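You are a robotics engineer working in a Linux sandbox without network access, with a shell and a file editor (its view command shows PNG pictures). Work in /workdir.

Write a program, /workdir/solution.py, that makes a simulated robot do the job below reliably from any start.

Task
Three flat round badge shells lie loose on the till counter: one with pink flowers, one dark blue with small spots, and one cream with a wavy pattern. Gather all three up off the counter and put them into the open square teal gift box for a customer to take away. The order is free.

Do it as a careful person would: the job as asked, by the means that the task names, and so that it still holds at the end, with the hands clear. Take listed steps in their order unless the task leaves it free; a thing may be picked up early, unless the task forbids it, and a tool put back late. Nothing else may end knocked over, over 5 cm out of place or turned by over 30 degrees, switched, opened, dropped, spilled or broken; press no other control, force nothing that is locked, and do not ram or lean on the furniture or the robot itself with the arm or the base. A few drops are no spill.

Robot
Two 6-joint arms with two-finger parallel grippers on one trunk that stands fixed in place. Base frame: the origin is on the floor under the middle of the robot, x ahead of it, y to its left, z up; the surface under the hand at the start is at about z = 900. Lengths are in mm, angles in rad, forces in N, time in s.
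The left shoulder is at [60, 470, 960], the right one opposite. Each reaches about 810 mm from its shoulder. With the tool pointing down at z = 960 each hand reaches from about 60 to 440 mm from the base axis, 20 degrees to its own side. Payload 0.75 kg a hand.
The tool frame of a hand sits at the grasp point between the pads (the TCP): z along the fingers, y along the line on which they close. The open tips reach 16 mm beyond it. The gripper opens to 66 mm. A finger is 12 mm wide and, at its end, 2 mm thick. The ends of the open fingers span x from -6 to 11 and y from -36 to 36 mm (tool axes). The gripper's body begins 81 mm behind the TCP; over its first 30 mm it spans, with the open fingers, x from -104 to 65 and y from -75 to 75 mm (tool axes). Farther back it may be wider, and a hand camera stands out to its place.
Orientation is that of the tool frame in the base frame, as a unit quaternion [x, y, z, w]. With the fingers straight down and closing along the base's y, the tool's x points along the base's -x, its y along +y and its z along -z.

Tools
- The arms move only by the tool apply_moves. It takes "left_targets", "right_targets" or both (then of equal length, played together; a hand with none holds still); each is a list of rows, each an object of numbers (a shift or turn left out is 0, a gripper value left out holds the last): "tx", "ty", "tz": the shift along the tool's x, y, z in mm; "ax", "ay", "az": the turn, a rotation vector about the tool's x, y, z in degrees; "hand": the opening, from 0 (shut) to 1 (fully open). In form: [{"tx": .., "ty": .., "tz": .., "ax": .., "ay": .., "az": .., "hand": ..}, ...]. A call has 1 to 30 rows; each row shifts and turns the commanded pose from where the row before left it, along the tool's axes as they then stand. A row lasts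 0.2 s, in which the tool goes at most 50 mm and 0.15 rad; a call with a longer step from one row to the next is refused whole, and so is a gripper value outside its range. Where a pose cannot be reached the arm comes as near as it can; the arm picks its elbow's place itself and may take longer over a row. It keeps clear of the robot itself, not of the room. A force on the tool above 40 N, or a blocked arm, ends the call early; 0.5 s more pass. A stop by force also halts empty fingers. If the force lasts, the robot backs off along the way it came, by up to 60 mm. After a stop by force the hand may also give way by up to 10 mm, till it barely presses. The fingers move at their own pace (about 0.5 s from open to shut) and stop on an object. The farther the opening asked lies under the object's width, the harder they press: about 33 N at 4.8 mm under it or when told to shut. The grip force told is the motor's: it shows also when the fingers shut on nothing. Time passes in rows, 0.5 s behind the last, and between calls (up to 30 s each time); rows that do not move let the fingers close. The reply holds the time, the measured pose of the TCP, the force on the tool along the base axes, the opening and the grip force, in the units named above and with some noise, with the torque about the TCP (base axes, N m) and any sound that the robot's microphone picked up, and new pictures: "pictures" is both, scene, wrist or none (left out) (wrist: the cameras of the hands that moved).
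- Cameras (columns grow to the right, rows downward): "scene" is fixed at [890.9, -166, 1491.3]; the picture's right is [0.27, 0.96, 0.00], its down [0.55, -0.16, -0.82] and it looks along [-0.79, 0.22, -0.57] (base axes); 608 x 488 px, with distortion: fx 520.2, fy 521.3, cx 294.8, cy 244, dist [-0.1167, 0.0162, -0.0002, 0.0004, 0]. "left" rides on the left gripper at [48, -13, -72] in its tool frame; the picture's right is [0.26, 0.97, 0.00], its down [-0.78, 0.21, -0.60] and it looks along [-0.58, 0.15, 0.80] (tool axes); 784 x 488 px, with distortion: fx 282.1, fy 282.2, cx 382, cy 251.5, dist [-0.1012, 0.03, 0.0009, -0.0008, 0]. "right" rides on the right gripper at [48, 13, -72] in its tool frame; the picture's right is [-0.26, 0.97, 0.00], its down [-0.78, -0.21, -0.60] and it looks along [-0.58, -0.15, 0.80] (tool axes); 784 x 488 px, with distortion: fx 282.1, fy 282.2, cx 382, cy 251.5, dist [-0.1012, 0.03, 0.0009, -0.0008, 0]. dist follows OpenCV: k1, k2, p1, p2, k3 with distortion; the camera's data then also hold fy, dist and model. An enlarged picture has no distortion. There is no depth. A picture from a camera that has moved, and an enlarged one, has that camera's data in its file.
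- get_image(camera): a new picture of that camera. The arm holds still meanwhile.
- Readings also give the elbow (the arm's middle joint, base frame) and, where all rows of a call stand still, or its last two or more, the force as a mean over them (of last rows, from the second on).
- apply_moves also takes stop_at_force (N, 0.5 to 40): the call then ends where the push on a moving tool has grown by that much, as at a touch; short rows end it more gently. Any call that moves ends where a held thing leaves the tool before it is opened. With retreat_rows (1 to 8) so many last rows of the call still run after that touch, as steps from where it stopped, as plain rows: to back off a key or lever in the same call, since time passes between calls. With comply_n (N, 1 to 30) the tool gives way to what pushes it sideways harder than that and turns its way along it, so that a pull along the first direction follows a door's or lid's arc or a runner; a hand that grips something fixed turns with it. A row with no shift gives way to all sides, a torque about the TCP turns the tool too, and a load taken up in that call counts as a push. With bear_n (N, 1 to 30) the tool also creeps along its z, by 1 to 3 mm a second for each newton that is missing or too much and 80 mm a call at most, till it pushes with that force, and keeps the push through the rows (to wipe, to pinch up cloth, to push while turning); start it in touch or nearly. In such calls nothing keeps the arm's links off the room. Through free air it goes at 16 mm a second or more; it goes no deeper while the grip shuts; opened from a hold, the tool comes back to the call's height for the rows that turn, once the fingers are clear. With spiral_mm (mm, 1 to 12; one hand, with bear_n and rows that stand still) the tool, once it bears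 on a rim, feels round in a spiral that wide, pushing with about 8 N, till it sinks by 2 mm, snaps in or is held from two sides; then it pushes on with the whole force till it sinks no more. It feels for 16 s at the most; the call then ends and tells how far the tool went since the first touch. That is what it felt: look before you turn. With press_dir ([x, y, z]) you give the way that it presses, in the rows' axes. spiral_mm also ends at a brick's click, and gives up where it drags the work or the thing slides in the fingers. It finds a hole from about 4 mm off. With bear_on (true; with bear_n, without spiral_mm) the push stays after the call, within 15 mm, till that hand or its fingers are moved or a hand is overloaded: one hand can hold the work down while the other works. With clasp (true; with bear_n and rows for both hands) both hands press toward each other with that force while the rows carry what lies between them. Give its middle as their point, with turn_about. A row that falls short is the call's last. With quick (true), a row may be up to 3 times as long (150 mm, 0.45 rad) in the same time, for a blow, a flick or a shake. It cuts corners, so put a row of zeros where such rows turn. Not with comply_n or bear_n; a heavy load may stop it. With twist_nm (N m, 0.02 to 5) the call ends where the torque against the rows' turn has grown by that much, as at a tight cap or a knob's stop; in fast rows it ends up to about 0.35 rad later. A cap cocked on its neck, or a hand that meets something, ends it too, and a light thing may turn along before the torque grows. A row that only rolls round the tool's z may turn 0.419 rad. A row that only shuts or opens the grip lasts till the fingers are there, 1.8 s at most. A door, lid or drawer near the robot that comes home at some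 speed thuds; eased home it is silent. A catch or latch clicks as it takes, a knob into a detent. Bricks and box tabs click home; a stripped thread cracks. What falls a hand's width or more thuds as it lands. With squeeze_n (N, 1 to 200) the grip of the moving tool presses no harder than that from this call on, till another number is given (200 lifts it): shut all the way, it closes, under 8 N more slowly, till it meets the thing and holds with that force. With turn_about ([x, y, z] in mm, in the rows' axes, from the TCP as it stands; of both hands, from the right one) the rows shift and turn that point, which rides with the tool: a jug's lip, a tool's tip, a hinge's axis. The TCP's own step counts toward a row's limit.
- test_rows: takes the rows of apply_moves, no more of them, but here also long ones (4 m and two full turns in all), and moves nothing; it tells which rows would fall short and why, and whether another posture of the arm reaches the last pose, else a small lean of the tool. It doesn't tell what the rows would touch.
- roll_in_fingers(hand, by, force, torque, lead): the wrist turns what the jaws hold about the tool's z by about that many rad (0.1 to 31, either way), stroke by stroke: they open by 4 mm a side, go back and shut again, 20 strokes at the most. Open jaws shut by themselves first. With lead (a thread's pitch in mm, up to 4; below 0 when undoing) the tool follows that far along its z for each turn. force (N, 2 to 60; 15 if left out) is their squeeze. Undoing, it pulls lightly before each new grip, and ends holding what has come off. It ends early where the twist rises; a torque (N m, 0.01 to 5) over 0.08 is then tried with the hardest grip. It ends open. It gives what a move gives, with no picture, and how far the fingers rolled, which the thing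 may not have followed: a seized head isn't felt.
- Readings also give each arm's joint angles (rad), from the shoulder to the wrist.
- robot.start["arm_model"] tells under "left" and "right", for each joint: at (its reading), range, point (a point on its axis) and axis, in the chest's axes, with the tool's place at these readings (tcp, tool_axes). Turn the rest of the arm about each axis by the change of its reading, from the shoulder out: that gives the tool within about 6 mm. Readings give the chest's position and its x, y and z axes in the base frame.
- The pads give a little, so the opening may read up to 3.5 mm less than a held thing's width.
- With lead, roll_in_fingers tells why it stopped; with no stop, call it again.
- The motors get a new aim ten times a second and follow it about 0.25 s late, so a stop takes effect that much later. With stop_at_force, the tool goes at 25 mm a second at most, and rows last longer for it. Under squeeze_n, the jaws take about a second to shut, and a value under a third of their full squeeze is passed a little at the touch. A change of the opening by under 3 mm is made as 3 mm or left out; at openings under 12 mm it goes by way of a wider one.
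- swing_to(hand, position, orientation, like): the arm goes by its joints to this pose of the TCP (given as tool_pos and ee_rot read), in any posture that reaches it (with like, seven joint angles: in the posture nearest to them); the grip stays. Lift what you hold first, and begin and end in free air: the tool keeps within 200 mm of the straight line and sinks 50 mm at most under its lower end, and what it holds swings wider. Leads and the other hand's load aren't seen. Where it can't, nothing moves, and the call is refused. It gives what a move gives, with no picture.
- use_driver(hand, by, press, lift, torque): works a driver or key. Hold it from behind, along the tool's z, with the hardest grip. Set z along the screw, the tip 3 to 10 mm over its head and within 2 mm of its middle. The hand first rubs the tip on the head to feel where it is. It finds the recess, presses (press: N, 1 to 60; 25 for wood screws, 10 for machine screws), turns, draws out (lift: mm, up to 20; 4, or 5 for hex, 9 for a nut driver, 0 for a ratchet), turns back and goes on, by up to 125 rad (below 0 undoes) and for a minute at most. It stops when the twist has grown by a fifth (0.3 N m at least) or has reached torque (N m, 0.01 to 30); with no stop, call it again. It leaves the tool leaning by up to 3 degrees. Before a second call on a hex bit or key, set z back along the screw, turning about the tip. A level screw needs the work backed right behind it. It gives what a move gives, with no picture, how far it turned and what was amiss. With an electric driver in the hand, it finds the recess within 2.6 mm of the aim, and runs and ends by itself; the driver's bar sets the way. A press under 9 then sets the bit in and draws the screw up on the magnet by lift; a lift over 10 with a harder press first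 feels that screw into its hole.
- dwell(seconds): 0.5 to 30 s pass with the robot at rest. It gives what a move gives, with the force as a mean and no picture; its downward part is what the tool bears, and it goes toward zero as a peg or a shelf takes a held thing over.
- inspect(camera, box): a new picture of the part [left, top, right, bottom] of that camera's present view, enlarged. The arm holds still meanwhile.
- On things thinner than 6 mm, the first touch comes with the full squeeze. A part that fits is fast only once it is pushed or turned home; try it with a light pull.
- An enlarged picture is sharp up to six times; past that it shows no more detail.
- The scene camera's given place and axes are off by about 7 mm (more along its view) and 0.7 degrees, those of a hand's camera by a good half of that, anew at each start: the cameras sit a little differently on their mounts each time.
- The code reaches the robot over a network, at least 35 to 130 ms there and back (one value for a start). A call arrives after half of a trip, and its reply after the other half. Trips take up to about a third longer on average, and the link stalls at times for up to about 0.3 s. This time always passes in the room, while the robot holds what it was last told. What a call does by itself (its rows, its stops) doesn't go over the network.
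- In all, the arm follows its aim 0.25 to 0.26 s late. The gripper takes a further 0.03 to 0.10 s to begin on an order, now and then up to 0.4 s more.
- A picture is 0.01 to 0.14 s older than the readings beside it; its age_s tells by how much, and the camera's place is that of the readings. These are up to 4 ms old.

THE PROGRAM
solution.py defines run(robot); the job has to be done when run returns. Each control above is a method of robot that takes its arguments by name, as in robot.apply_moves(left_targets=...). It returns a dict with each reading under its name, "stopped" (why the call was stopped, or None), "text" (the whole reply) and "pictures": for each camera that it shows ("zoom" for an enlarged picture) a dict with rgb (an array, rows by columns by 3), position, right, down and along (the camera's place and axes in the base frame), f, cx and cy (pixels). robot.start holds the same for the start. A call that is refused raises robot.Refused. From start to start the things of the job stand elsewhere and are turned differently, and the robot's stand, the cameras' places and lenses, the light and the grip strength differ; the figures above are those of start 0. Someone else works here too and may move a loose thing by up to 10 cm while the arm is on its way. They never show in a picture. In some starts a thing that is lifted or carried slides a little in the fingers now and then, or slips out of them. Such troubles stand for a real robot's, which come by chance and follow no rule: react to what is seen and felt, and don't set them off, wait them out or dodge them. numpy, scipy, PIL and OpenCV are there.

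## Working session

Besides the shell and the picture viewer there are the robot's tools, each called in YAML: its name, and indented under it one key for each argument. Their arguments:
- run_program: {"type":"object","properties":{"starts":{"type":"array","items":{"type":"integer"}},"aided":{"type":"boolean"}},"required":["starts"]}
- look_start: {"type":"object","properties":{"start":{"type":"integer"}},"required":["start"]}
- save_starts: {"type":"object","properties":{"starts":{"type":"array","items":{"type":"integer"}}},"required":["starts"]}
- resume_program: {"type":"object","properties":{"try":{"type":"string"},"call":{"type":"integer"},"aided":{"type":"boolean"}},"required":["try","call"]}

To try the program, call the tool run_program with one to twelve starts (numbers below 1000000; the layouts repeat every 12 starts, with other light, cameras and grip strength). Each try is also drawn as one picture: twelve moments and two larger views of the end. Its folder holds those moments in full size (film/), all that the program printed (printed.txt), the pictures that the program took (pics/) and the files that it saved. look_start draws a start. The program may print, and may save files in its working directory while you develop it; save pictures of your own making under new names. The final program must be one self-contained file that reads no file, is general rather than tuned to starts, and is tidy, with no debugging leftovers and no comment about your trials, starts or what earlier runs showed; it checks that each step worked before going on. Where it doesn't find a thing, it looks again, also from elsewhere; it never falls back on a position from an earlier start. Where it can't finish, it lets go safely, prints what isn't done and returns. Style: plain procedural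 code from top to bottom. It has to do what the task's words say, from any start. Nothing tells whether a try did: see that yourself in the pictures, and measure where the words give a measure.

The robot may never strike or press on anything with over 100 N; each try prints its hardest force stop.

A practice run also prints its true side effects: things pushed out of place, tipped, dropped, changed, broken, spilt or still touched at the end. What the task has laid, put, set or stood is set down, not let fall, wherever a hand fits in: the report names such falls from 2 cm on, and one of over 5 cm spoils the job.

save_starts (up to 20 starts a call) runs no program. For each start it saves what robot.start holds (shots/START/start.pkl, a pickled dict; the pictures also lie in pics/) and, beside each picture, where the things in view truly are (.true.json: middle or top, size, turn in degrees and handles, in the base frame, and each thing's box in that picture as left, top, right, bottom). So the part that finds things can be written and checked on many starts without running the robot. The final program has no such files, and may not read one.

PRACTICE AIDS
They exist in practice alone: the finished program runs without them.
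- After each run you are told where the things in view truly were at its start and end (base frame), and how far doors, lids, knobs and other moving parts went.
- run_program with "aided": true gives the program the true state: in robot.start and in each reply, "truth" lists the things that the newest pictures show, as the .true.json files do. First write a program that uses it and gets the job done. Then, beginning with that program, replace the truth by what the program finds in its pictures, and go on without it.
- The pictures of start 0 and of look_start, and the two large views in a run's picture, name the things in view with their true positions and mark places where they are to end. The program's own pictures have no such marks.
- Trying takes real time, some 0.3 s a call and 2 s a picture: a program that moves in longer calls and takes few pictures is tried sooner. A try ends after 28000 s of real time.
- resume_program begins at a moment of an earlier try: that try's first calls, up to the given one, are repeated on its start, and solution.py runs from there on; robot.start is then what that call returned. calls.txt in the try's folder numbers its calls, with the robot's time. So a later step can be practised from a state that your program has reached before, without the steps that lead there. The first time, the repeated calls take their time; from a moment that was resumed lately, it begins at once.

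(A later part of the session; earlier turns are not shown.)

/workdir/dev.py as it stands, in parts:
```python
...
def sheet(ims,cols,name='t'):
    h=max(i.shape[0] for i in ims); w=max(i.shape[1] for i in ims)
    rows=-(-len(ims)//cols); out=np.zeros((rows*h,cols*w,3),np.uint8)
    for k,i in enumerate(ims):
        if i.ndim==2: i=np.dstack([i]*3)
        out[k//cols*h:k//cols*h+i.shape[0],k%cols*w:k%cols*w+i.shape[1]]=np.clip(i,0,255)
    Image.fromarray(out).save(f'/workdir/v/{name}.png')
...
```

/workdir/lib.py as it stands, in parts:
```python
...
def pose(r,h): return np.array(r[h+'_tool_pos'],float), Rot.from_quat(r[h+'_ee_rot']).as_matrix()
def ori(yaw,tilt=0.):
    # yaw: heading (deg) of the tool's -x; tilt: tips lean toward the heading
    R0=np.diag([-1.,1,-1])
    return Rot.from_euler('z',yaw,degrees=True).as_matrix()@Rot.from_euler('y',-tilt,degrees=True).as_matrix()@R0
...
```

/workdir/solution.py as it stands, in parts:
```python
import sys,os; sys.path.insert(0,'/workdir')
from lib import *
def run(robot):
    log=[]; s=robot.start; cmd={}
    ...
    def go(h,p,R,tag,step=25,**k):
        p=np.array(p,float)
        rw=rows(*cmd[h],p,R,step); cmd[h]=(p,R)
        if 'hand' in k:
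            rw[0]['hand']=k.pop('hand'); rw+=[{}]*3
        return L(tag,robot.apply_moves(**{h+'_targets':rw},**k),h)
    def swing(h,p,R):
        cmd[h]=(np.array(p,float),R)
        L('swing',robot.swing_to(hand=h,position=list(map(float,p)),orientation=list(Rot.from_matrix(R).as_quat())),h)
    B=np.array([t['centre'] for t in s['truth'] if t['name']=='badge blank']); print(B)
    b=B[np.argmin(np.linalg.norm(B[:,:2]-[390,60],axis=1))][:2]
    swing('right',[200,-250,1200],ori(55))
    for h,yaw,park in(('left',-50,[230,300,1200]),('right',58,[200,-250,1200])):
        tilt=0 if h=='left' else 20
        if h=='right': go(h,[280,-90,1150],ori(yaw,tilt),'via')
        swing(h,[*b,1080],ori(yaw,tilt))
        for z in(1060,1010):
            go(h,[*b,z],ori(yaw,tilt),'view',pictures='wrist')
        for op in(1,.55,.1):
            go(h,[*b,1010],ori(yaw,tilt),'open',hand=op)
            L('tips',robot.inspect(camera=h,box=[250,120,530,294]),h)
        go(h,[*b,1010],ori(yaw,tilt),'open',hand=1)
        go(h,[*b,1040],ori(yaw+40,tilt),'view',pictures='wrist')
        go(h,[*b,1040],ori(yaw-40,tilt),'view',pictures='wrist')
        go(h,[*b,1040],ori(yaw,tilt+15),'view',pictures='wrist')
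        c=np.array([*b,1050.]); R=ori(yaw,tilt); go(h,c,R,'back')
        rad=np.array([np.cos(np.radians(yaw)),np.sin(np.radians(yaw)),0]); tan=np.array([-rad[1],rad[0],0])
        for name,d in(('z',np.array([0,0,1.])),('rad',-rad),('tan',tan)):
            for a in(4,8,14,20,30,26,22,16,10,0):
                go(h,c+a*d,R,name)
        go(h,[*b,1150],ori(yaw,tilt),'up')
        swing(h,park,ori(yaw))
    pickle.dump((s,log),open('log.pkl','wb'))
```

run_program:
  starts: [2,4,5]
  aided: true

```text
start 2: the program crashed; ended at 2 s after 2 calls; force stops 0; side effects: none; picture: runs/004_start2/film.png
truly, at the start (base frame, mm): badge blank middle [302.0, 124.0, 903.0], turned 176.0 degrees; open gift box middle [353.0, -146.0, 940.0], turned -171.0 degrees; badge blank middle [390.0, 60.0, 903.0], turned -90.0 degrees; badge blank middle [472.0, -1.0, 903.0], turned 168.0 degrees; paper carrier bag middle [380.0, -320.0, 1016.0]; order card middle [300.0, 260.0, 900.0], turned -90.0 degrees; receipt printer lid middle [545.0, 205.0, 1004.0], turned to -0.0 degrees (shut 0.0, open 95.0); receipt printer middle [493.0, 170.0, 939.0], turned -90.0 degrees; pen middle [520.0, -200.0, 905.0], turned -78.0 degrees; gift card middle [264.0, 420.0, 930.0], turned -90.0 degrees; gift card middle [287.0, 420.0, 930.0], turned -90.0 degrees; gift card holder middle [275.0, 420.0, 911.0], turned -90.0 degrees; card terminal middle [430.0, 420.0, 935.0], turned -90.0 degrees
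truly, at the end (base frame, mm): badge blank middle [302.0, 124.0, 903.0], turned 176.0 degrees; open gift box middle [353.0, -146.0, 940.0], turned -171.0 degrees; badge blank middle [390.0, 60.0, 903.0], turned -90.0 degrees; badge blank middle [472.0, -1.0, 903.0], turned 168.0 degrees; paper carrier bag middle [380.0, -320.0, 1016.0]; order card middle [300.0, 260.0, 900.0], turned -90.0 degrees; receipt printer lid middle [545.0, 205.0, 1004.0], turned to -0.0 degrees (shut 0.0, open 95.0); receipt printer middle [493.0, 170.0, 939.0], turned -90.0 degrees; gift card middle [264.0, 420.0, 930.0], turned -90.0 degrees; gift card middle [287.0, 420.0, 930.0], turned -90.0 degrees; gift card holder middle [275.0, 420.0, 911.0], turned -90.0 degrees; card terminal middle [430.0, 420.0, 935.0], turned -90.0 degrees; pen middle [520.0, -200.0, 905.0], turned -78.0 degrees
truly, parts that move: receipt printer lid turns from 0 (shut) to 95 (open) degrees: -0 at the start, -0 to -0 on the way, -0 at the end
[[302. 124. 903.]
 [390.  60. 903.]
 [472.  -1. 903.]]
Traceback (most recent call last):
  File "solution.py", line 22, in run
    swing(h,[*b,1080],ori(yaw,tilt))
    ~~~~~^^^^^^^^^^^^^^^^^^^^^^^^^^^
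  File "solution.py", line 15, in swing
    L('swing',robot.swing_to(hand=h,position=list(map(float,p)),orientation=list(Rot.from_matrix(R).as_quat())),h)
              ~~~~~~~~~~~~~~^^^^^^^^^^^^^^^^^^^^^^^^^^^^^^^^^^^^^^^^^^^^^^^^^^^^^^^^^^^^^^^^^^^^^^^^^^^^^^^^^^^
Refused: it found no way there; nothing moved

start 4: the program crashed; ended at 2 s after 2 calls; force stops 0; side effects: none; picture: runs/004_start4/film.png
truly, at the start (base frame, mm): badge blank middle [267.0, 74.0, 903.0], turned 164.0 degrees; open gift box middle [323.0, -131.0, 940.0], turned -24.0 degrees; badge blank middle [390.0, 60.0, 903.0], turned -90.0 degrees; badge blank middle [470.0, 40.0, 903.0], turned -90.0 degrees; paper carrier bag middle [380.0, -320.0, 1016.0]; order card middle [300.0, 260.0, 900.0], turned -90.0 degrees; receipt printer lid middle [545.0, 205.0, 1004.0], turned to -0.0 degrees (shut 0.0, open 95.0); receipt printer middle [493.0, 170.0, 939.0], turned -90.0 degrees; pen middle [520.0, -200.0, 905.0], turned -78.0 degrees; gift card middle [264.0, 420.0, 930.0], turned -90.0 degrees; gift card middle [287.0, 420.0, 930.0], turned -90.0 degrees; gift card holder middle [275.0, 420.0, 911.0], turned -90.0 degrees; card terminal middle [430.0, 420.0, 935.0], turned -90.0 degrees; till roll middle [650.0, 0.0, 928.0], turned -90.0 degrees
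truly, at the end (base frame, mm): badge blank middle [267.0, 74.0, 903.0], turned 164.0 degrees; open gift box middle [323.0, -131.0, 940.0], turned -24.0 degrees; badge blank middle [390.0, 60.0, 903.0], turned -90.0 degrees; badge blank middle [470.0, 40.0, 903.0], turned -90.0 degrees; paper carrier bag middle [380.0, -320.0, 1016.0]; order card middle [300.0, 260.0, 900.0], turned -90.0 degrees; receipt printer lid middle [545.0, 205.0, 1004.0], turned to -0.0 degrees (shut 0.0, open 95.0); receipt printer middle [493.0, 170.0, 939.0], turned -90.0 degrees; gift card middle [264.0, 420.0, 930.0], turned -90.0 degrees; gift card middle [287.0, 420.0, 930.0], turned -90.0 degrees; gift card holder middle [275.0, 420.0, 911.0], turned -90.0 degrees; pen middle [520.0, -200.0, 905.0], turned -78.0 degrees; card terminal middle [430.0, 420.0, 935.0], turned -90.0 degrees
truly, parts that move: receipt printer lid turns from 0 (shut) to 95 (open) degrees: -0 at the start, -0 to -0 on the way, -0 at the end
[[267.  74. 903.]
 [390.  60. 903.]
 [470.  40. 903.]]
Traceback (most recent call last):
  File "solution.py", line 22, in run
    swing(h,[*b,1080],ori(yaw,tilt))
    ~~~~~^^^^^^^^^^^^^^^^^^^^^^^^^^^
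  File "solution.py", line 15, in swing
    L('swing',robot.swing_to(hand=h,position=list(map(float,p)),orientation=list(Rot.from_matrix(R).as_quat())),h)
              ~~~~~~~~~~~~~~^^^^^^^^^^^^^^^^^^^^^^^^^^^^^^^^^^^^^^^^^^^^^^^^^^^^^^^^^^^^^^^^^^^^^^^^^^^^^^^^^^^
Refused: it found no way there; nothing moved

start 5: the program crashed; ended at 2 s after 2 calls; force stops 0; side effects: none; picture: runs/004_start5/film.png
truly, at the start (base frame, mm): badge blank middle [336.0, -12.0, 903.0], turned -54.0 degrees; open gift box middle [368.0, -165.0, 940.0], turned 4.0 degrees; badge blank middle [302.0, 174.0, 903.0], turned -95.0 degrees; badge blank middle [477.0, 15.0, 903.0], turned -138.0 degrees; paper carrier bag middle [379.0, -320.0, 1016.0]; order card middle [300.0, 260.0, 900.0], turned -90.0 degrees; receipt printer lid middle [545.0, 205.0, 1004.0], turned to -0.0 degrees (shut 0.0, open 95.0); pen middle [520.0, -200.0, 905.0], turned -78.0 degrees; receipt printer middle [493.0, 170.0, 939.0], turned -90.0 degrees; gift card middle [264.0, 420.0, 930.0], turned -90.0 degrees; gift card middle [287.0, 420.0, 930.0], turned -90.0 degrees; gift card holder middle [275.0, 420.0, 911.0], turned -90.0 degrees; card terminal middle [430.0, 420.0, 935.0], turned -90.0 degrees
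truly, at the end (base frame, mm): badge blank middle [336.0, -12.0, 903.0], turned -54.0 degrees; open gift box middle [368.0, -165.0, 940.0], turned 4.0 degrees; badge blank middle [302.0, 174.0, 903.0], turned -95.0 degrees; badge blank middle [477.0, 15.0, 903.0], turned -138.0 degrees; paper carrier bag middle [379.0, -320.0, 1016.0]; order card middle [300.0, 260.0, 900.0], turned -90.0 degrees; receipt printer lid middle [545.0, 205.0, 1004.0], turned to -0.0 degrees (shut 0.0, open 95.0); receipt printer middle [493.0, 170.0, 939.0], turned -90.0 degrees; gift card middle [264.0, 420.0, 930.0], turned -90.0 degrees; gift card middle [287.0, 420.0, 930.0], turned -90.0 degrees; gift card holder middle [275.0, 420.0, 911.0], turned -90.0 degrees; pen middle [520.0, -200.0, 905.0], turned -78.0 degrees; card terminal middle [430.0, 420.0, 935.0], turned -90.0 degrees
truly, parts that move: receipt printer lid turns from 0 (shut) to 95 (open) degrees: -0 at the start, -0 to -0 on the way, -0 at the end
[[336. -12. 903.]
 [302. 174. 903.]
 [477.  15. 903.]]
Traceback (most recent call last):
  File "solution.py", line 22, in run
    swing(h,[*b,1080],ori(yaw,tilt))
    ~~~~~^^^^^^^^^^^^^^^^^^^^^^^^^^^
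  File "solution.py", line 15, in swing
    L('swing',robot.swing_to(hand=h,position=list(map(float,p)),orientation=list(Rot.from_matrix(R).as_quat())),h)
              ~~~~~~~~~~~~~~^^^^^^^^^^^^^^^^^^^^^^^^^^^^^^^^^^^^^^^^^^^^^^^^^^^^^^^^^^^^^^^^^^^^^^^^^^^^^^^^^^^
Refused: it found no way there; nothing moved
```

```bash
cd /workdir; cat > kin.py <<'EOF'
import numpy as np
from scipy.spatial.transform import Rotation
UPPER,FORE,HANDL,BEND=305.9,300.,199.7,0.1965
SH={'left':np.array([60,470,960.]),'right':np.array([60,-470,960.])}
def turn(axis,a): return Rotation.from_euler(axis,a).as_matrix()
def ik(h,pos,rot):
    wrist=pos-HANDL*rot[:,2]; d=wrist-SH[h]; span=np.linalg.norm(d)
    if span>UPPER+FORE: return None
    head=np.arctan2(d[1],d[0])
    lean=np.arctan2(np.hypot(d[0],d[1]),d[2])-np.arccos((UPPER**2+span**2-FORE**2)/(2*UPPER*span))
    bend=np.pi-np.arccos((UPPER**2+FORE**2-span**2)/(2*UPPER*FORE))
    m=(turn('z',head)@turn('y',lean+bend)).T@rot
    a,b,c=Rotation.from_matrix(m).as_euler('ZYZ')
    return np.array([head,lean,bend,a,b,c])
def fk(h,q):
    R=turn('z',q[0])@turn('y',q[1]); e=SH[h]+UPPER*R[:,2]; R=R@turn('y',q[2]); w=e+FORE*R[:,2]
    R=R@Rotation.from_euler('ZYZ',q[3:]).as_matrix(); return w+HANDL*R[:,2],R,e,w
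EOF
python3 -c "
from kin import *; from lib import *
s,log=pickle.load(open('runs/003_start0/log.pkl','rb'))
np.set_printoptions(precision=3)
for t,r in log[3:22:3]+[('',s)]:
  for h in('left','right')[:1+(t=='')]:
    if h+'_elbow' in r:
        q=ik(h,*pose(r,h)); print(q,np.array(r[h+'_joint angles'])[[0,1,3,4,5,6]],fk(h,q)[2]-r[h+'_elbow'])
"
python3 - <<'EOF'
import re
s=open('/workdir/solution.py').read()
s=s.replace("from lib import *","from lib import *\nfrom kin import ik")
s=s.replace("b=B[np.argmin(np.linalg.norm(B[:,:2]-[390,60],axis=1))][:2]","b=B[np.argmin(np.linalg.norm(B[:,:2]-[340,30],axis=1))][:2]*0+[350,40]")
s=s.replace("tilt=0 if h=='left' else 20","tilt=5 if h=='left' else 25")
s=s.replace("swing(h,[*b,1080],ori(yaw,tilt))","swing(h,[*b,1070],ori(yaw,tilt))")
s=s.replace("go(h,[*b,1150],ori(yaw,tilt),'up')","go(h,[*b,1090],ori(yaw,tilt),'up')")
s=s.replace("[280,-90,1150]","[270,-110,1150]").replace("for z in(1060,1010)","for z in(1050,1010)").replace("c=np.array([*b,1050.])","c=np.array([*b,1030.])").replace("1040]","1030]").replace("yaw+40","yaw+30").replace("yaw-40","yaw-30")
open('/workdir/solution.py','w').write(s)
from kin import *; from lib import *
for h,yaw,t in(('left',-50,5),('right',58,25)):
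    for z,y in((1090,0),(1070,0),(1030,30),(1030,-30)): print(h,ik(h,np.array([350,40.,z]),ori(yaw+y,t)))
EOF
```

```text
[-0.869  0.423  0.953  0.002  1.773 -0.586] [ 0.869  0.229  1.147 -0.002  1.775  0.586] [ 0.13   0.252 -0.068]
[-0.867  0.429  0.953 -0.003  1.775  0.709] [ 0.867  0.234  1.147  0.002  1.777 -0.712] [-0.76   0.085  0.213]
[-1.053  0.586  1.222  0.     1.34   0.518] [ 1.052  0.391  1.415  0.     1.342 -0.518] [-0.371  0.128  0.037]
[-0.912  0.399  1.582 -0.001  1.185  0.662] [ 0.913  0.202  1.778  0.     1.185 -0.66 ] [-0.468  0.008 -0.097]
[-0.871  0.387  0.762  0.001  2.    -0.869] [0.871 0.192 0.955 0.    2.004 0.869] [-0.704  0.704  0.3  ]
[1.052 0.656 0.339 0.002 2.159 1.052] [1.052 0.461 0.532 0.002 2.161 1.052] [-0.698  0.179  0.415]
left [-0.98  0.85  0.29  0.01  1.92 -0.1 ]
left [-0.98  0.78  0.48  0.01  1.8  -0.11]
left [-1.    0.75  0.67  0.05  1.65 -0.64]
left [-0.96  0.74  0.69 -0.04  1.63  0.43]
right [ 1.06  0.8   0.45 -0.02  1.46  0.05]
right [ 1.06  0.76  0.58 -0.02  1.37  0.05]
right [ 0.98  0.78  0.68  0.23  1.31 -0.58]
right [ 1.14  0.8   0.64 -0.27  1.35  0.66]
```

run_program:
  starts: [2,4,5]
  aided: true

```text
start 2: the program ran to its end; ended at 100 s after 94 calls; force stops 0; side effects: none; picture: runs/005_start2/film.png
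truly, at the start (base frame, mm): badge blank middle [302.0, 124.0, 903.0], turned 176.0 degrees; open gift box middle [353.0, -146.0, 940.0], turned -171.0 degrees; badge blank middle [390.0, 60.0, 903.0], turned -90.0 degrees; badge blank middle [472.0, -1.0, 903.0], turned 168.0 degrees; paper carrier bag middle [380.0, -320.0, 1016.0]; order card middle [300.0, 260.0, 900.0], turned -90.0 degrees; receipt printer lid middle [545.0, 205.0, 1004.0], turned to -0.0 degrees (shut 0.0, open 95.0); receipt printer middle [493.0, 170.0, 939.0], turned -90.0 degrees; pen middle [520.0, -200.0, 905.0], turned -78.0 degrees; gift card middle [264.0, 420.0, 930.0], turned -90.0 degrees; gift card middle [287.0, 420.0, 930.0], turned -90.0 degrees; gift card holder middle [275.0, 420.0, 911.0], turned -90.0 degrees; card terminal middle [430.0, 420.0, 935.0], turned -90.0 degrees
truly, at the end (base frame, mm): badge blank middle [302.0, 124.0, 903.0], turned 176.0 degrees; open gift box middle [353.0, -146.0, 940.0], turned -171.0 degrees; badge blank middle [390.0, 60.0, 903.0], turned -90.0 degrees; badge blank middle [472.0, -1.0, 903.0], turned 168.0 degrees; paper carrier bag middle [380.0, -320.0, 1016.0]; gift card middle [264.0, 420.0, 930.0], turned -90.0 degrees; gift card middle [287.0, 420.0, 930.0], turned -90.0 degrees; order card middle [300.0, 260.0, 900.0], turned -90.0 degrees; gift card holder middle [275.0, 420.0, 911.0], turned -90.0 degrees; card terminal middle [430.0, 420.0, 935.0], turned -90.0 degrees; receipt printer lid middle [545.0, 205.0, 1004.0], turned to -0.0 degrees (shut 0.0, open 95.0); receipt printer middle [493.0, 170.0, 939.0], turned -90.0 degrees; pen middle [520.0, -200.0, 905.0], turned -78.0 degrees
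truly, parts that move: receipt printer lid turns from 0 (shut) to 95 (open) degrees: -0 at the start, -0 to -0 on the way, -0 at the end; till rolls drawer slides from 0 (shut) to 390 (open) mm: 0 at the start, 0 to 0 on the way, 0 at the end
[[302. 124. 903.]
 [390.  60. 903.]
 [472.  -1. 903.]]

start 4: the program ran to its end; ended at 90 s after 94 calls; force stops 0; side effects: none; picture: runs/005_start4/film.png
truly, at the start (base frame, mm): badge blank middle [267.0, 74.0, 903.0], turned 164.0 degrees; open gift box middle [323.0, -131.0, 940.0], turned -24.0 degrees; badge blank middle [390.0, 60.0, 903.0], turned -90.0 degrees; badge blank middle [470.0, 40.0, 903.0], turned -90.0 degrees; paper carrier bag middle [380.0, -320.0, 1016.0]; order card middle [300.0, 260.0, 900.0], turned -90.0 degrees; receipt printer lid middle [545.0, 205.0, 1004.0], turned to -0.0 degrees (shut 0.0, open 95.0); receipt printer middle [493.0, 170.0, 939.0], turned -90.0 degrees; pen middle [520.0, -200.0, 905.0], turned -78.0 degrees; gift card middle [264.0, 420.0, 930.0], turned -90.0 degrees; gift card middle [287.0, 420.0, 930.0], turned -90.0 degrees; gift card holder middle [275.0, 420.0, 911.0], turned -90.0 degrees; card terminal middle [430.0, 420.0, 935.0], turned -90.0 degrees; till roll middle [650.0, 0.0, 928.0], turned -90.0 degrees
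truly, at the end (base frame, mm): badge blank middle [267.0, 74.0, 903.0], turned 164.0 degrees; open gift box middle [323.0, -131.0, 940.0], turned -24.0 degrees; badge blank middle [390.0, 60.0, 903.0], turned -90.0 degrees; badge blank middle [470.0, 40.0, 903.0], turned -90.0 degrees; paper carrier bag middle [380.0, -320.0, 1016.0]; gift card middle [264.0, 420.0, 930.0], turned -90.0 degrees; gift card middle [287.0, 420.0, 930.0], turned -90.0 degrees; order card middle [300.0, 260.0, 900.0], turned -90.0 degrees; gift card holder middle [275.0, 420.0, 911.0], turned -90.0 degrees; card terminal middle [430.0, 420.0, 935.0], turned -90.0 degrees; receipt printer lid middle [545.0, 205.0, 1004.0], turned to -0.0 degrees (shut 0.0, open 95.0); pen middle [520.0, -200.0, 905.0], turned -78.0 degrees; receipt printer middle [493.0, 170.0, 939.0], turned -90.0 degrees
truly, parts that move: receipt printer lid turns from 0 (shut) to 95 (open) degrees: -0 at the start, -0 to -0 on the way, -0 at the end; till rolls drawer slides from 0 (shut) to 390 (open) mm: 0 at the start, 0 to 0 on the way, 0 at the end
[[267.  74. 903.]
 [390.  60. 903.]
 [470.  40. 903.]]

start 5: the program ran to its end; ended at 96 s after 94 calls; force stops 0; side effects: none; picture: runs/005_start5/film.png
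truly, at the start (base frame, mm): badge blank middle [336.0, -12.0, 903.0], turned -54.0 degrees; open gift box middle [368.0, -165.0, 940.0], turned 4.0 degrees; badge blank middle [302.0, 174.0, 903.0], turned -95.0 degrees; badge blank middle [477.0, 15.0, 903.0], turned -138.0 degrees; paper carrier bag middle [379.0, -320.0, 1016.0]; order card middle [300.0, 260.0, 900.0], turned -90.0 degrees; receipt printer lid middle [545.0, 205.0, 1004.0], turned to -0.0 degrees (shut 0.0, open 95.0); pen middle [520.0, -200.0, 905.0], turned -78.0 degrees; receipt printer middle [493.0, 170.0, 939.0], turned -90.0 degrees; gift card middle [264.0, 420.0, 930.0], turned -90.0 degrees; gift card middle [287.0, 420.0, 930.0], turned -90.0 degrees; gift card holder middle [275.0, 420.0, 911.0], turned -90.0 degrees; card terminal middle [430.0, 420.0, 935.0], turned -90.0 degrees
truly, at the end (base frame, mm): badge blank middle [336.0, -12.0, 903.0], turned -54.0 degrees; open gift box middle [368.0, -165.0, 940.0], turned 4.0 degrees; badge blank middle [302.0, 174.0, 903.0], turned -95.0 degrees; badge blank middle [477.0, 15.0, 903.0], turned -138.0 degrees; paper carrier bag middle [379.0, -320.0, 1016.0]; gift card middle [264.0, 420.0, 930.0], turned -90.0 degrees; gift card middle [287.0, 420.0, 930.0], turned -90.0 degrees; order card middle [300.0, 260.0, 900.0], turned -90.0 degrees; gift card holder middle [275.0, 420.0, 911.0], turned -90.0 degrees; card terminal middle [430.0, 420.0, 935.0], turned -90.0 degrees; receipt printer lid middle [545.0, 205.0, 1004.0], turned to -0.0 degrees (shut 0.0, open 95.0); pen middle [520.0, -200.0, 905.0], turned -78.0 degrees; receipt printer middle [493.0, 170.0, 939.0], turned -90.0 degrees
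truly, parts that move: receipt printer lid turns from 0 (shut) to 95 (open) degrees: -0 at the start, -0 to -0 on the way, -0 at the end; till rolls drawer slides from 0 (shut) to 390 (open) mm: 0 at the start, 0 to 0 on the way, 0 at the end
[[336. -12. 903.]
 [302. 174. 903.]
 [477.  15. 903.]]
```

```bash
cd /workdir; python3 -c "
from kin import *; from lib import *
np.set_printoptions(precision=1)
def wrapq(q): 
    return q
for st in (2,5):
  s,log=pickle.load(open(f'runs/005_start{st}/log.pkl','rb'))
  prev=None
  for t,h,c,r in log:
    if h+'_tool_pos' not in r or t in('open','tips'): continue
    if st==5 and h=='left' : continue
    if st==2 and h=='right' and t in('z','rad','tan'): continue
    p,R=pose(r,h); qc=ik(h,*c); qm=ik(h,p,R)
    print(st,h[0],t.ljust(5),'dcmd',np.round((qc-(prev if prev is not None else qc))*1000).astype(int),'err',np.round((qm-qc)*1000).astype(int),p-c[0],r[h+'_force']); prev=qc
"
```

```text
2 r swing dcmd [0 0 0 0 0 0] err [ 5 27 -2 -1  1  8] [ 2.6  6.  -6.7] [5.5, 10.1, 11.3]
2 l swing dcmd [-1985   809  -658    10  -237  -150] err [-5  4 13  0  5 -9] [-3.2  0.1 -6.3] [-14.8, 21.4, -10.9]
2 l view  dcmd [  0 -33 127   0 -94  -1] err [ -2  44 -15  -1  14  -3] [  0.4  -3.2 -18.3] [13.1, -20.8, 7.8]
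2 l view  dcmd [   0  -29  184    0 -155   -1] err [-1 47  5  0  1 -2] [  0.   -0.8 -25.8] [15.3, -24.0, 3.6]
2 l view  dcmd [ -17   27 -112   43  102 -534] err [ 6 17 22 -8 -9  5] [  0.9   1.5 -15.4] [-7.8, 14.3, -9.1]
2 l view  dcmd [  34  -10   16  -89  -16 1072] err [-3 27 11  4  3 -6] [ -0.9   0.2 -17.5] [-5.0, 5.6, -6.4]
2 l view  dcmd [ -30 -222  393   81 -438 -559] err [ 3 44 -3 -4  7  8] [  1.9  -1.1 -21.9] [13.6, -18.8, 4.1]
2 l back  dcmd [  12  215 -381  -35  425   22] err [-1 -2 24 -3 -9  3] [-2.   1.4 -6.6] [-14.1, 19.2, -8.7]
2 l z     dcmd [  0   3 -18   0  16   0] err [-1  7 10 -2 -1  0] [-1.4  0.3 -6.7] [-13.6, 20.6, -8.9]
2 l z     dcmd [  0   3 -19   0  16   0] err [-1  3 19 -2 -5  0] [-1.7  0.7 -7.4] [-13.9, 20.7, -9.3]
2 l z     dcmd [  0   6 -30   0  24   0] err [-1  5 14 -2 -3  0] [-1.3  0.3 -7.2] [-15.1, 20.2, -10.4]
2 l z     dcmd [  0   7 -32   0  25   0] err [ 0  0 22 -4 -7  1] [-1.6  0.8 -7. ] [-15.9, 22.8, -11.4]
2 l z     dcmd [  0  14 -59   0  45   0] err [ 0  7 13 -5 -3  1] [-1.  -0.1 -7.4] [-16.2, 21.6, -12.4]
2 l z     dcmd [  0  -6  25   0 -18   0] err [ 0 13  0 -5  4  1] [-0.5 -0.8 -6.8] [3.2, -6.8, 6.9]
2 l z     dcmd [  0  -6  23   0 -18   0] err [-1 19 -2 -2  4  1] [ 0.  -1.4 -9.3] [7.0, -10.9, 9.3]
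2 l z     dcmd [  0  -7  33   0 -26   0] err [ 0 26 -7 -3  7  1] [  0.4  -1.8 -11.2] [9.1, -12.9, 7.9]
2 l z     dcmd [  0  -6  31   0 -25   0] err [ 0 32 -7 -2  8  1] [  0.6  -1.7 -14.4] [8.4, -12.0, 6.2]
2 l z     dcmd [  0  -8  48   0 -39   0] err [ 0 39 -2 -3  4  1] [  0.6  -1.7 -19.7] [12.5, -20.5, 7.2]
2 l rad   dcmd [ -1 -20  33   0 -13  -1] err [ 1 48 -3 -4  6  2] [  1.2  -1.9 -23.8] [15.6, -23.4, 6.1]
2 l rad   dcmd [ -1 -19  31   0 -13  -1] err [ 3 47 -3 -4  6  3] [  1.5  -1.4 -23.3] [16.6, -23.3, 7.2]
2 l rad   dcmd [ -1 -27  45   0 -18  -2] err [ 4 45  0 -3  3  7] [  2.1  -1.  -23. ] [16.4, -21.5, 5.6]
2 l rad   dcmd [ -1 -26  43   0 -16  -2] err [ 3 46 -3 -3  5  4] [  2.1  -1.3 -22.4] [15.0, -21.9, 5.5]
2 l rad   dcmd [ -2 -42  67   0 -25  -3] err [ 6 43  2 -4  1  7] [  2.9  -0.5 -21.8] [14.7, -20.4, 5.8]
2 l rad   dcmd [  1  16 -26   0  10   1] err [ 4 27 15 -2 -2  4] [  0.7   1.4 -18. ] [-4.8, 8.1, -8.3]
2 l rad   dcmd [  1  17 -27   0  10   1] err [ 4  9 11 -4 -1  5] [ 0.   1.5 -8.2] [-10.0, 16.6, -8.2]
2 l rad   dcmd [  1  26 -42   0  16   2] err [ 2  5 11 -4 -1  3] [-0.6  1.2 -6.1] [-12.4, 18.9, -7.9]
2 l rad   dcmd [  1  27 -44   0  17   2] err [ 0  3 16 -4 -4  2] [-1.4  1.1 -6.8] [-13.3, 18.8, -9.1]
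2 l rad   dcmd [  2  48 -80   0  32   2] err [-2  0 23 -5 -6  0] [-2.9  1.2 -7. ] [-14.1, 19.6, -9.9]
2 l tan   dcmd [ 8 -2  4 -1 -2  8] err [-4  6 13 -3 -4 -3] [-3.  -0.9 -7.3] [-11.1, 15.0, -7.6]
2 l tan   dcmd [ 8 -2  3 -1 -1  8] err [-3 11  2 -2  3 -1] [-1.7 -0.7 -6.3] [-9.6, 13.5, -5.0]
2 l tan   dcmd [12 -3  4 -1 -2 12] err [-3 12  0 -1  4 -1] [-1.5 -1.  -6.3] [1.5, -3.0, 3.3]
2 l tan   dcmd [12 -2  4 -1 -2 12] err [-2 16  2  0  2  0] [-0.6 -1.  -8.7] [5.0, -8.9, 6.2]
2 l tan   dcmd [20 -3  5 -2 -2 20] err [-1 20 -6 -3  6  1] [-0.1 -1.4 -8.6] [5.6, -8.1, 5.7]
2 l tan   dcmd [-8  1 -2  1  1 -8] err [ 6 18  0 -3  4  8] [ 2.3  1.4 -9.5] [-1.6, 3.3, -0.4]
2 l tan   dcmd [-8  1 -2  1  1 -8] err [ 7 16  5 -3  2  8] [ 2.1  1.9 -9.7] [-1.7, 2.9, -0.5]
2 l tan   dcmd [-12   2  -4   1   1 -12] err [ 5 14  8 -3  1  6] [ 1.2  1.5 -9.8] [1.5, -2.3, 3.4]
2 l tan   dcmd [-12   2  -4   1   2 -12] err [ 6 11 14 -5 -3  8] [ 1.3  2.2 -9.8] [-5.5, 9.9, -4.2]
2 l tan   dcmd [-20   5  -8   2   4 -20] err [ 6  5 17 -9 -3  7] [ 0.   2.3 -8. ] [-12.2, 20.1, -8.6]
2 l up    dcmd [   0  117 -414    1  298    3] err [ 3  2 21 -7 -7  2] [ 0.1  0.  -7. ] [-14.1, 22.8, -13.1]
2 l swing dcmd [ 196 -937  906  -10  118  192] err [-1 22 -1  1 -6 -4] [ 4.6 -4.8 -5.2] [7.3, -9.9, 10.4]
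2 r via   dcmd [1836  222   17  -16 -675  -49] err [  0   4 -10  -3  17   5] [-0.2 -1.3  0.5] [1.0, 0.4, 6.7]
2 r swing dcmd [  10  627 -631   -4    4   10] err [-2  8  7 -3 10 -3] [ 0.5 -2.4 -7.9] [-11.3, -22.4, -9.9]
2 r view  dcmd [  0 -21 104   0 -83   2] err [ 0 31 -8 -5 12  0] [  1.6   0.8 -16. ] [8.6, 13.4, 6.4]
2 r view  dcmd [   0  -15  158   -1 -144    3] err [ 0 45  5 -3  6 -3] [  0.4  -0.7 -28.7] [12.3, 21.8, 2.2]
2 r view  dcmd [ -83   58 -165  256  173 -629] err [  4   2  22  -7 -10   5] [-1.5 -0.7 -9.3] [-14.8, -21.2, -7.2]
2 r view  dcmd [ 164   21  -37 -500   38 1241] err [-3  5 12  6 -1 -6] [ 0.1 -1.5 -7.8] [-9.6, -22.7, -7.7]
2 r view  dcmd [ -76 -248  501  216 -602 -588] err [ 4 48 -3 -7  7 10] [ -0.1   2.5 -27.8] [10.0, 19.6, 1.1]
2 r back  dcmd [  -5  173 -372   28  460  -26] err [  2  -3  29  -3 -12   6] [-1.9 -2.  -8.3] [-11.3, -20.6, -7.1]
2 r up    dcmd [   0   69 -323    1  254   -6] err [  2  -4  31  -3 -11   5] [-1.2 -0.9 -8.1] [-14.2, -23.8, -12.2]
2 r swing dcmd [ -57 -820  686   21  570  -54] err [ 2 31 -7 -1  0  4] [ 3.8  6.8 -6.2] [5.8, 11.1, 9.2]
5 r swing dcmd [0 0 0 0 0 0] err [ 4 31 -9 -1  8  5] [ 2.8  5.9 -5.9] [6.3, 12.8, 14.5]
5 r via   dcmd [  46  157   78  -16 -671   -6] err [-1  0 -4  1 14  3] [-0.9 -1.9  0.5] [1.1, 0.7, 7.6]
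5 r swing dcmd [  10  627 -631   -4    4   10] err [-1  3 21  2  0 -5] [-0.7 -2.2 -9.5] [-13.9, -25.3, -12.0]
5 r view  dcmd [  0 -21 104   0 -83   2] err [-2 30 -5  1 10 -6] [  1.3   0.9 -16.4] [11.1, 17.4, 8.5]
5 r view  dcmd [   0  -15  158   -1 -144    3] err [-2 47 -8  4 13 -8] [  1.    0.4 -25.8] [13.9, 24.0, 5.2]
5 r view  dcmd [ -83   58 -165  256  173 -629] err [ 1  7 13 -3  0  0] [-0.6 -1.3 -8.6] [-16.3, -22.6, -9.4]
5 r view  dcmd [ 164   21  -37 -500   38 1241] err [-3  4 19  7 -5 -7] [-0.2 -1.7 -9.1] [-12.0, -26.6, -9.8]
5 r view  dcmd [ -76 -248  501  216 -602 -588] err [ 2 49 -8 -7 14  5] [  0.9   2.  -27.2] [12.1, 21.6, 3.2]
5 r back  dcmd [  -5  173 -372   28  460  -26] err [  3   0  27  -5 -12   7] [-1.7 -1.6 -9.1] [-13.3, -23.0, -7.4]
5 r z     dcmd [  0   2 -16   0  14   0] err [ 3  5 20 -5 -2  7] [-1.8 -1.7 -9.9] [-13.1, -24.1, -9.5]
5 r z     dcmd [  0   2 -17   0  15   0] err [ 3  9 12 -5  0  6] [ -1.2  -0.8 -10. ] [-13.5, -24.4, -9.3]
5 r z     dcmd [  0   3 -26   0  22  -1] err [ 3  8 13 -4 -2  6] [-1.1 -0.3 -9.7] [-14.0, -24.6, -10.8]
5 r z     dcmd [  0   4 -27   0  23  -1] err [ 3  6 20 -5 -4  6] [ -1.3  -1.1 -10.7] [-13.6, -24.6, -10.1]
5 r z     dcmd [  0   9 -49   0  40  -1] err [ 3  6 15 -5 -1  4] [-1.  -0.8 -9.1] [-16.0, -25.9, -12.4]
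5 r z     dcmd [  0  -4  20   0 -16   0] err [ 2 11  0 -5  7  4] [-0.5  0.1 -7. ] [4.2, 10.1, 9.3]
5 r z     dcmd [  0  -3  19   0 -16   0] err [ 2 14  1 -5  5  3] [-0.1  0.3 -9.1] [5.4, 11.8, 8.7]
5 r z     dcmd [  0  -4  28   0 -23   1] err [ 2 21 -7 -5 11  3] [  0.2   0.7 -10.4] [6.7, 12.2, 8.6]
5 r z     dcmd [  0  -4  26   0 -23   1] err [  2  23 -12  -5  10   4] [ 0.6  1.7 -9.5] [6.5, 10.9, 7.7]
5 r z     dcmd [  0  -4  41   0 -37   1] err [ 1 30 -6 -4 10  2] [  0.4   0.9 -16. ] [9.2, 17.3, 7.5]
5 r rad   dcmd [  0 -18  31   0 -12   1] err [ 2 47 -9 -5  9  2] [  1.2   2.3 -24.7] [13.8, 24.7, 7.2]
5 r rad   dcmd [  0 -18  30   0 -12   1] err [ 2 52 -8 -6 11  3] [  1.3   2.1 -27.9] [15.9, 25.9, 7.2]
5 r rad   dcmd [  1 -26  43   0 -17   1] err [ 2 48  0 -6  7  4] [  0.7   1.4 -27.9] [13.4, 25.1, 5.4]
5 r rad   dcmd [  1 -25  41   0 -16   1] err [ 1 51 -6 -3  8  2] [  1.2   2.3 -27.2] [14.6, 25.2, 5.5]
5 r rad   dcmd [  1 -40  64  -1 -24   2] err [ 1 51 -6 -5  7  2] [  1.6   2.3 -26.5] [13.2, 23.1, 5.1]
5 r rad   dcmd [  0  16 -25   0   9  -1] err [ 2 32 17 -5 -2  3] [ -0.5  -1.  -24. ] [-3.7, -8.7, -9.0]
5 r rad   dcmd [  0  16 -26   0  10  -1] err [ 2 15 15 -4 -1  2] [ -0.9  -1.2 -14.2] [-9.1, -17.0, -8.2]
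5 r rad   dcmd [ -1  25 -40   0  15  -1] err [ 2  5 16 -5 -1  1] [-1.3 -1.9 -8.9] [-11.5, -22.1, -8.9]
5 r rad   dcmd [ -1  26 -42   0  16  -1] err [ 2  4 16 -4  2  2] [-1.7 -2.2 -8.8] [-12.7, -22.2, -7.8]
5 r rad   dcmd [ -1  45 -75   1  30  -2] err [ 3  2 25 -5 -7  2] [ -2.   -1.9 -10.2] [-12.8, -23.0, -8.6]
5 r tan   dcmd [ 8  1 -2 -4  1  8] err [-3  7 15  0 -2 -3] [ 0.5 -2.3 -9.9] [-12.3, -25.0, -9.7]
5 r tan   dcmd [ 8  1 -2 -4  1  8] err [-3  8 12  0  3 -3] [ 0.5 -2.5 -9.8] [-10.8, -21.0, -7.6]
5 r tan   dcmd [12  2 -3 -5  2 13] err [-1  4 18  0 -1 -2] [-0.4 -2.5 -9.3] [-12.5, -24.4, -9.6]
5 r tan   dcmd [12  2 -4 -5  2 13] err [-1  5 19  0 -3 -2] [-0.4 -2.3 -9.8] [-12.1, -24.1, -9.4]
5 r tan   dcmd [20  5 -8 -9  4 21] err [-3  4 20  1 -3 -3] [ 0.1 -2.7 -9.9] [-11.8, -24.7, -9.4]
5 r tan   dcmd [-8 -2  3  4 -2 -8] err [ 4  8 12 -4  2  6] [-2.3 -1.  -9.3] [-8.6, -16.1, -5.4]
5 r tan   dcmd [-8 -2  3  4 -2 -8] err [ 4  7 13 -5  0  6] [-1.7 -1.  -9.2] [-11.9, -24.2, -8.6]
5 r tan   dcmd [-12  -2   4   5  -2 -13] err [ 4  9 11 -6  1  6] [-1.9 -0.5 -9.3] [-2.9, -3.3, 2.0]
5 r tan   dcmd [-12  -2   4   5  -2 -13] err [ 5 12  6 -8  4  7] [-1.7 -0.1 -9.3] [-2.6, -2.6, 1.7]
5 r tan   dcmd [-20  -3   5   9  -2 -21] err [ 2 12  6 -6  2  4] [-0.7 -0.4 -9.4] [2.0, 3.4, 5.7]
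5 r up    dcmd [   0   69 -323    1  254   -6] err [ 3 11  6 -5  3  3] [-0.4  0.5 -8.9] [-16.2, -27.1, -14.5]
5 r swing dcmd [ -57 -820  686   21  570  -54] err [ 5 28 -5 -2 -6  5] [ 3.7  7.4 -6.1] [6.4, 12.3, 11.6]
```

```bash
cd /workdir; python3 -c "
from dev import *
ims=[]
for st in (2,):
  s,log=pickle.load(open(f'runs/005_start{st}/log.pkl','rb'))
  for k,(t,h,c,r) in enumerate(log):
    if t=='tips':
        im=r['pictures']['zoom']['rgb']; print(h,log[k-1][3][h+'_opening'],im.shape,{a:b for a,b in r['pictures']['zoom'].items() if a in('f','cx','cy')},list(r.keys())); ims.append(255*(im/255.)**.7)
sheet([ims[0],ims[2],ims[3],ims[4]],2)
"
```

```text
left 66.0 (488, 784, 3) {'f': 754.4, 'cx': 367.9, 'cy': 370.5} ['stopped', 'text', '2.67 times; it has an f, cx and cy of its own', 'truth', 'pictures']
left 35.9 (488, 784, 3) {'f': 754.4, 'cx': 367.9, 'cy': 370.5} ['stopped', 'text', '2.67 times; it has an f, cx and cy of its own', 'truth', 'pictures']
left 6.0 (488, 784, 3) {'f': 754.4, 'cx': 367.9, 'cy': 370.5} ['stopped', 'text', '2.67 times; it has an f, cx and cy of its own', 'truth', 'pictures']
right 66.0 (488, 784, 3) {'f': 754.4, 'cx': 367.9, 'cy': 370.5} ['stopped', 'text', '2.67 times; it has an f, cx and cy of its own', 'truth', 'pictures']
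right 35.9 (488, 784, 3) {'f': 754.4, 'cx': 367.9, 'cy': 370.5} ['stopped', 'text', '2.67 times; it has an f, cx and cy of its own', 'truth', 'pictures']
right 6.0 (488, 784, 3) {'f': 754.4, 'cx': 367.9, 'cy': 370.5} ['stopped', 'text', '2.67 times; it has an f, cx and cy of its own', 'truth', 'pictures']
```

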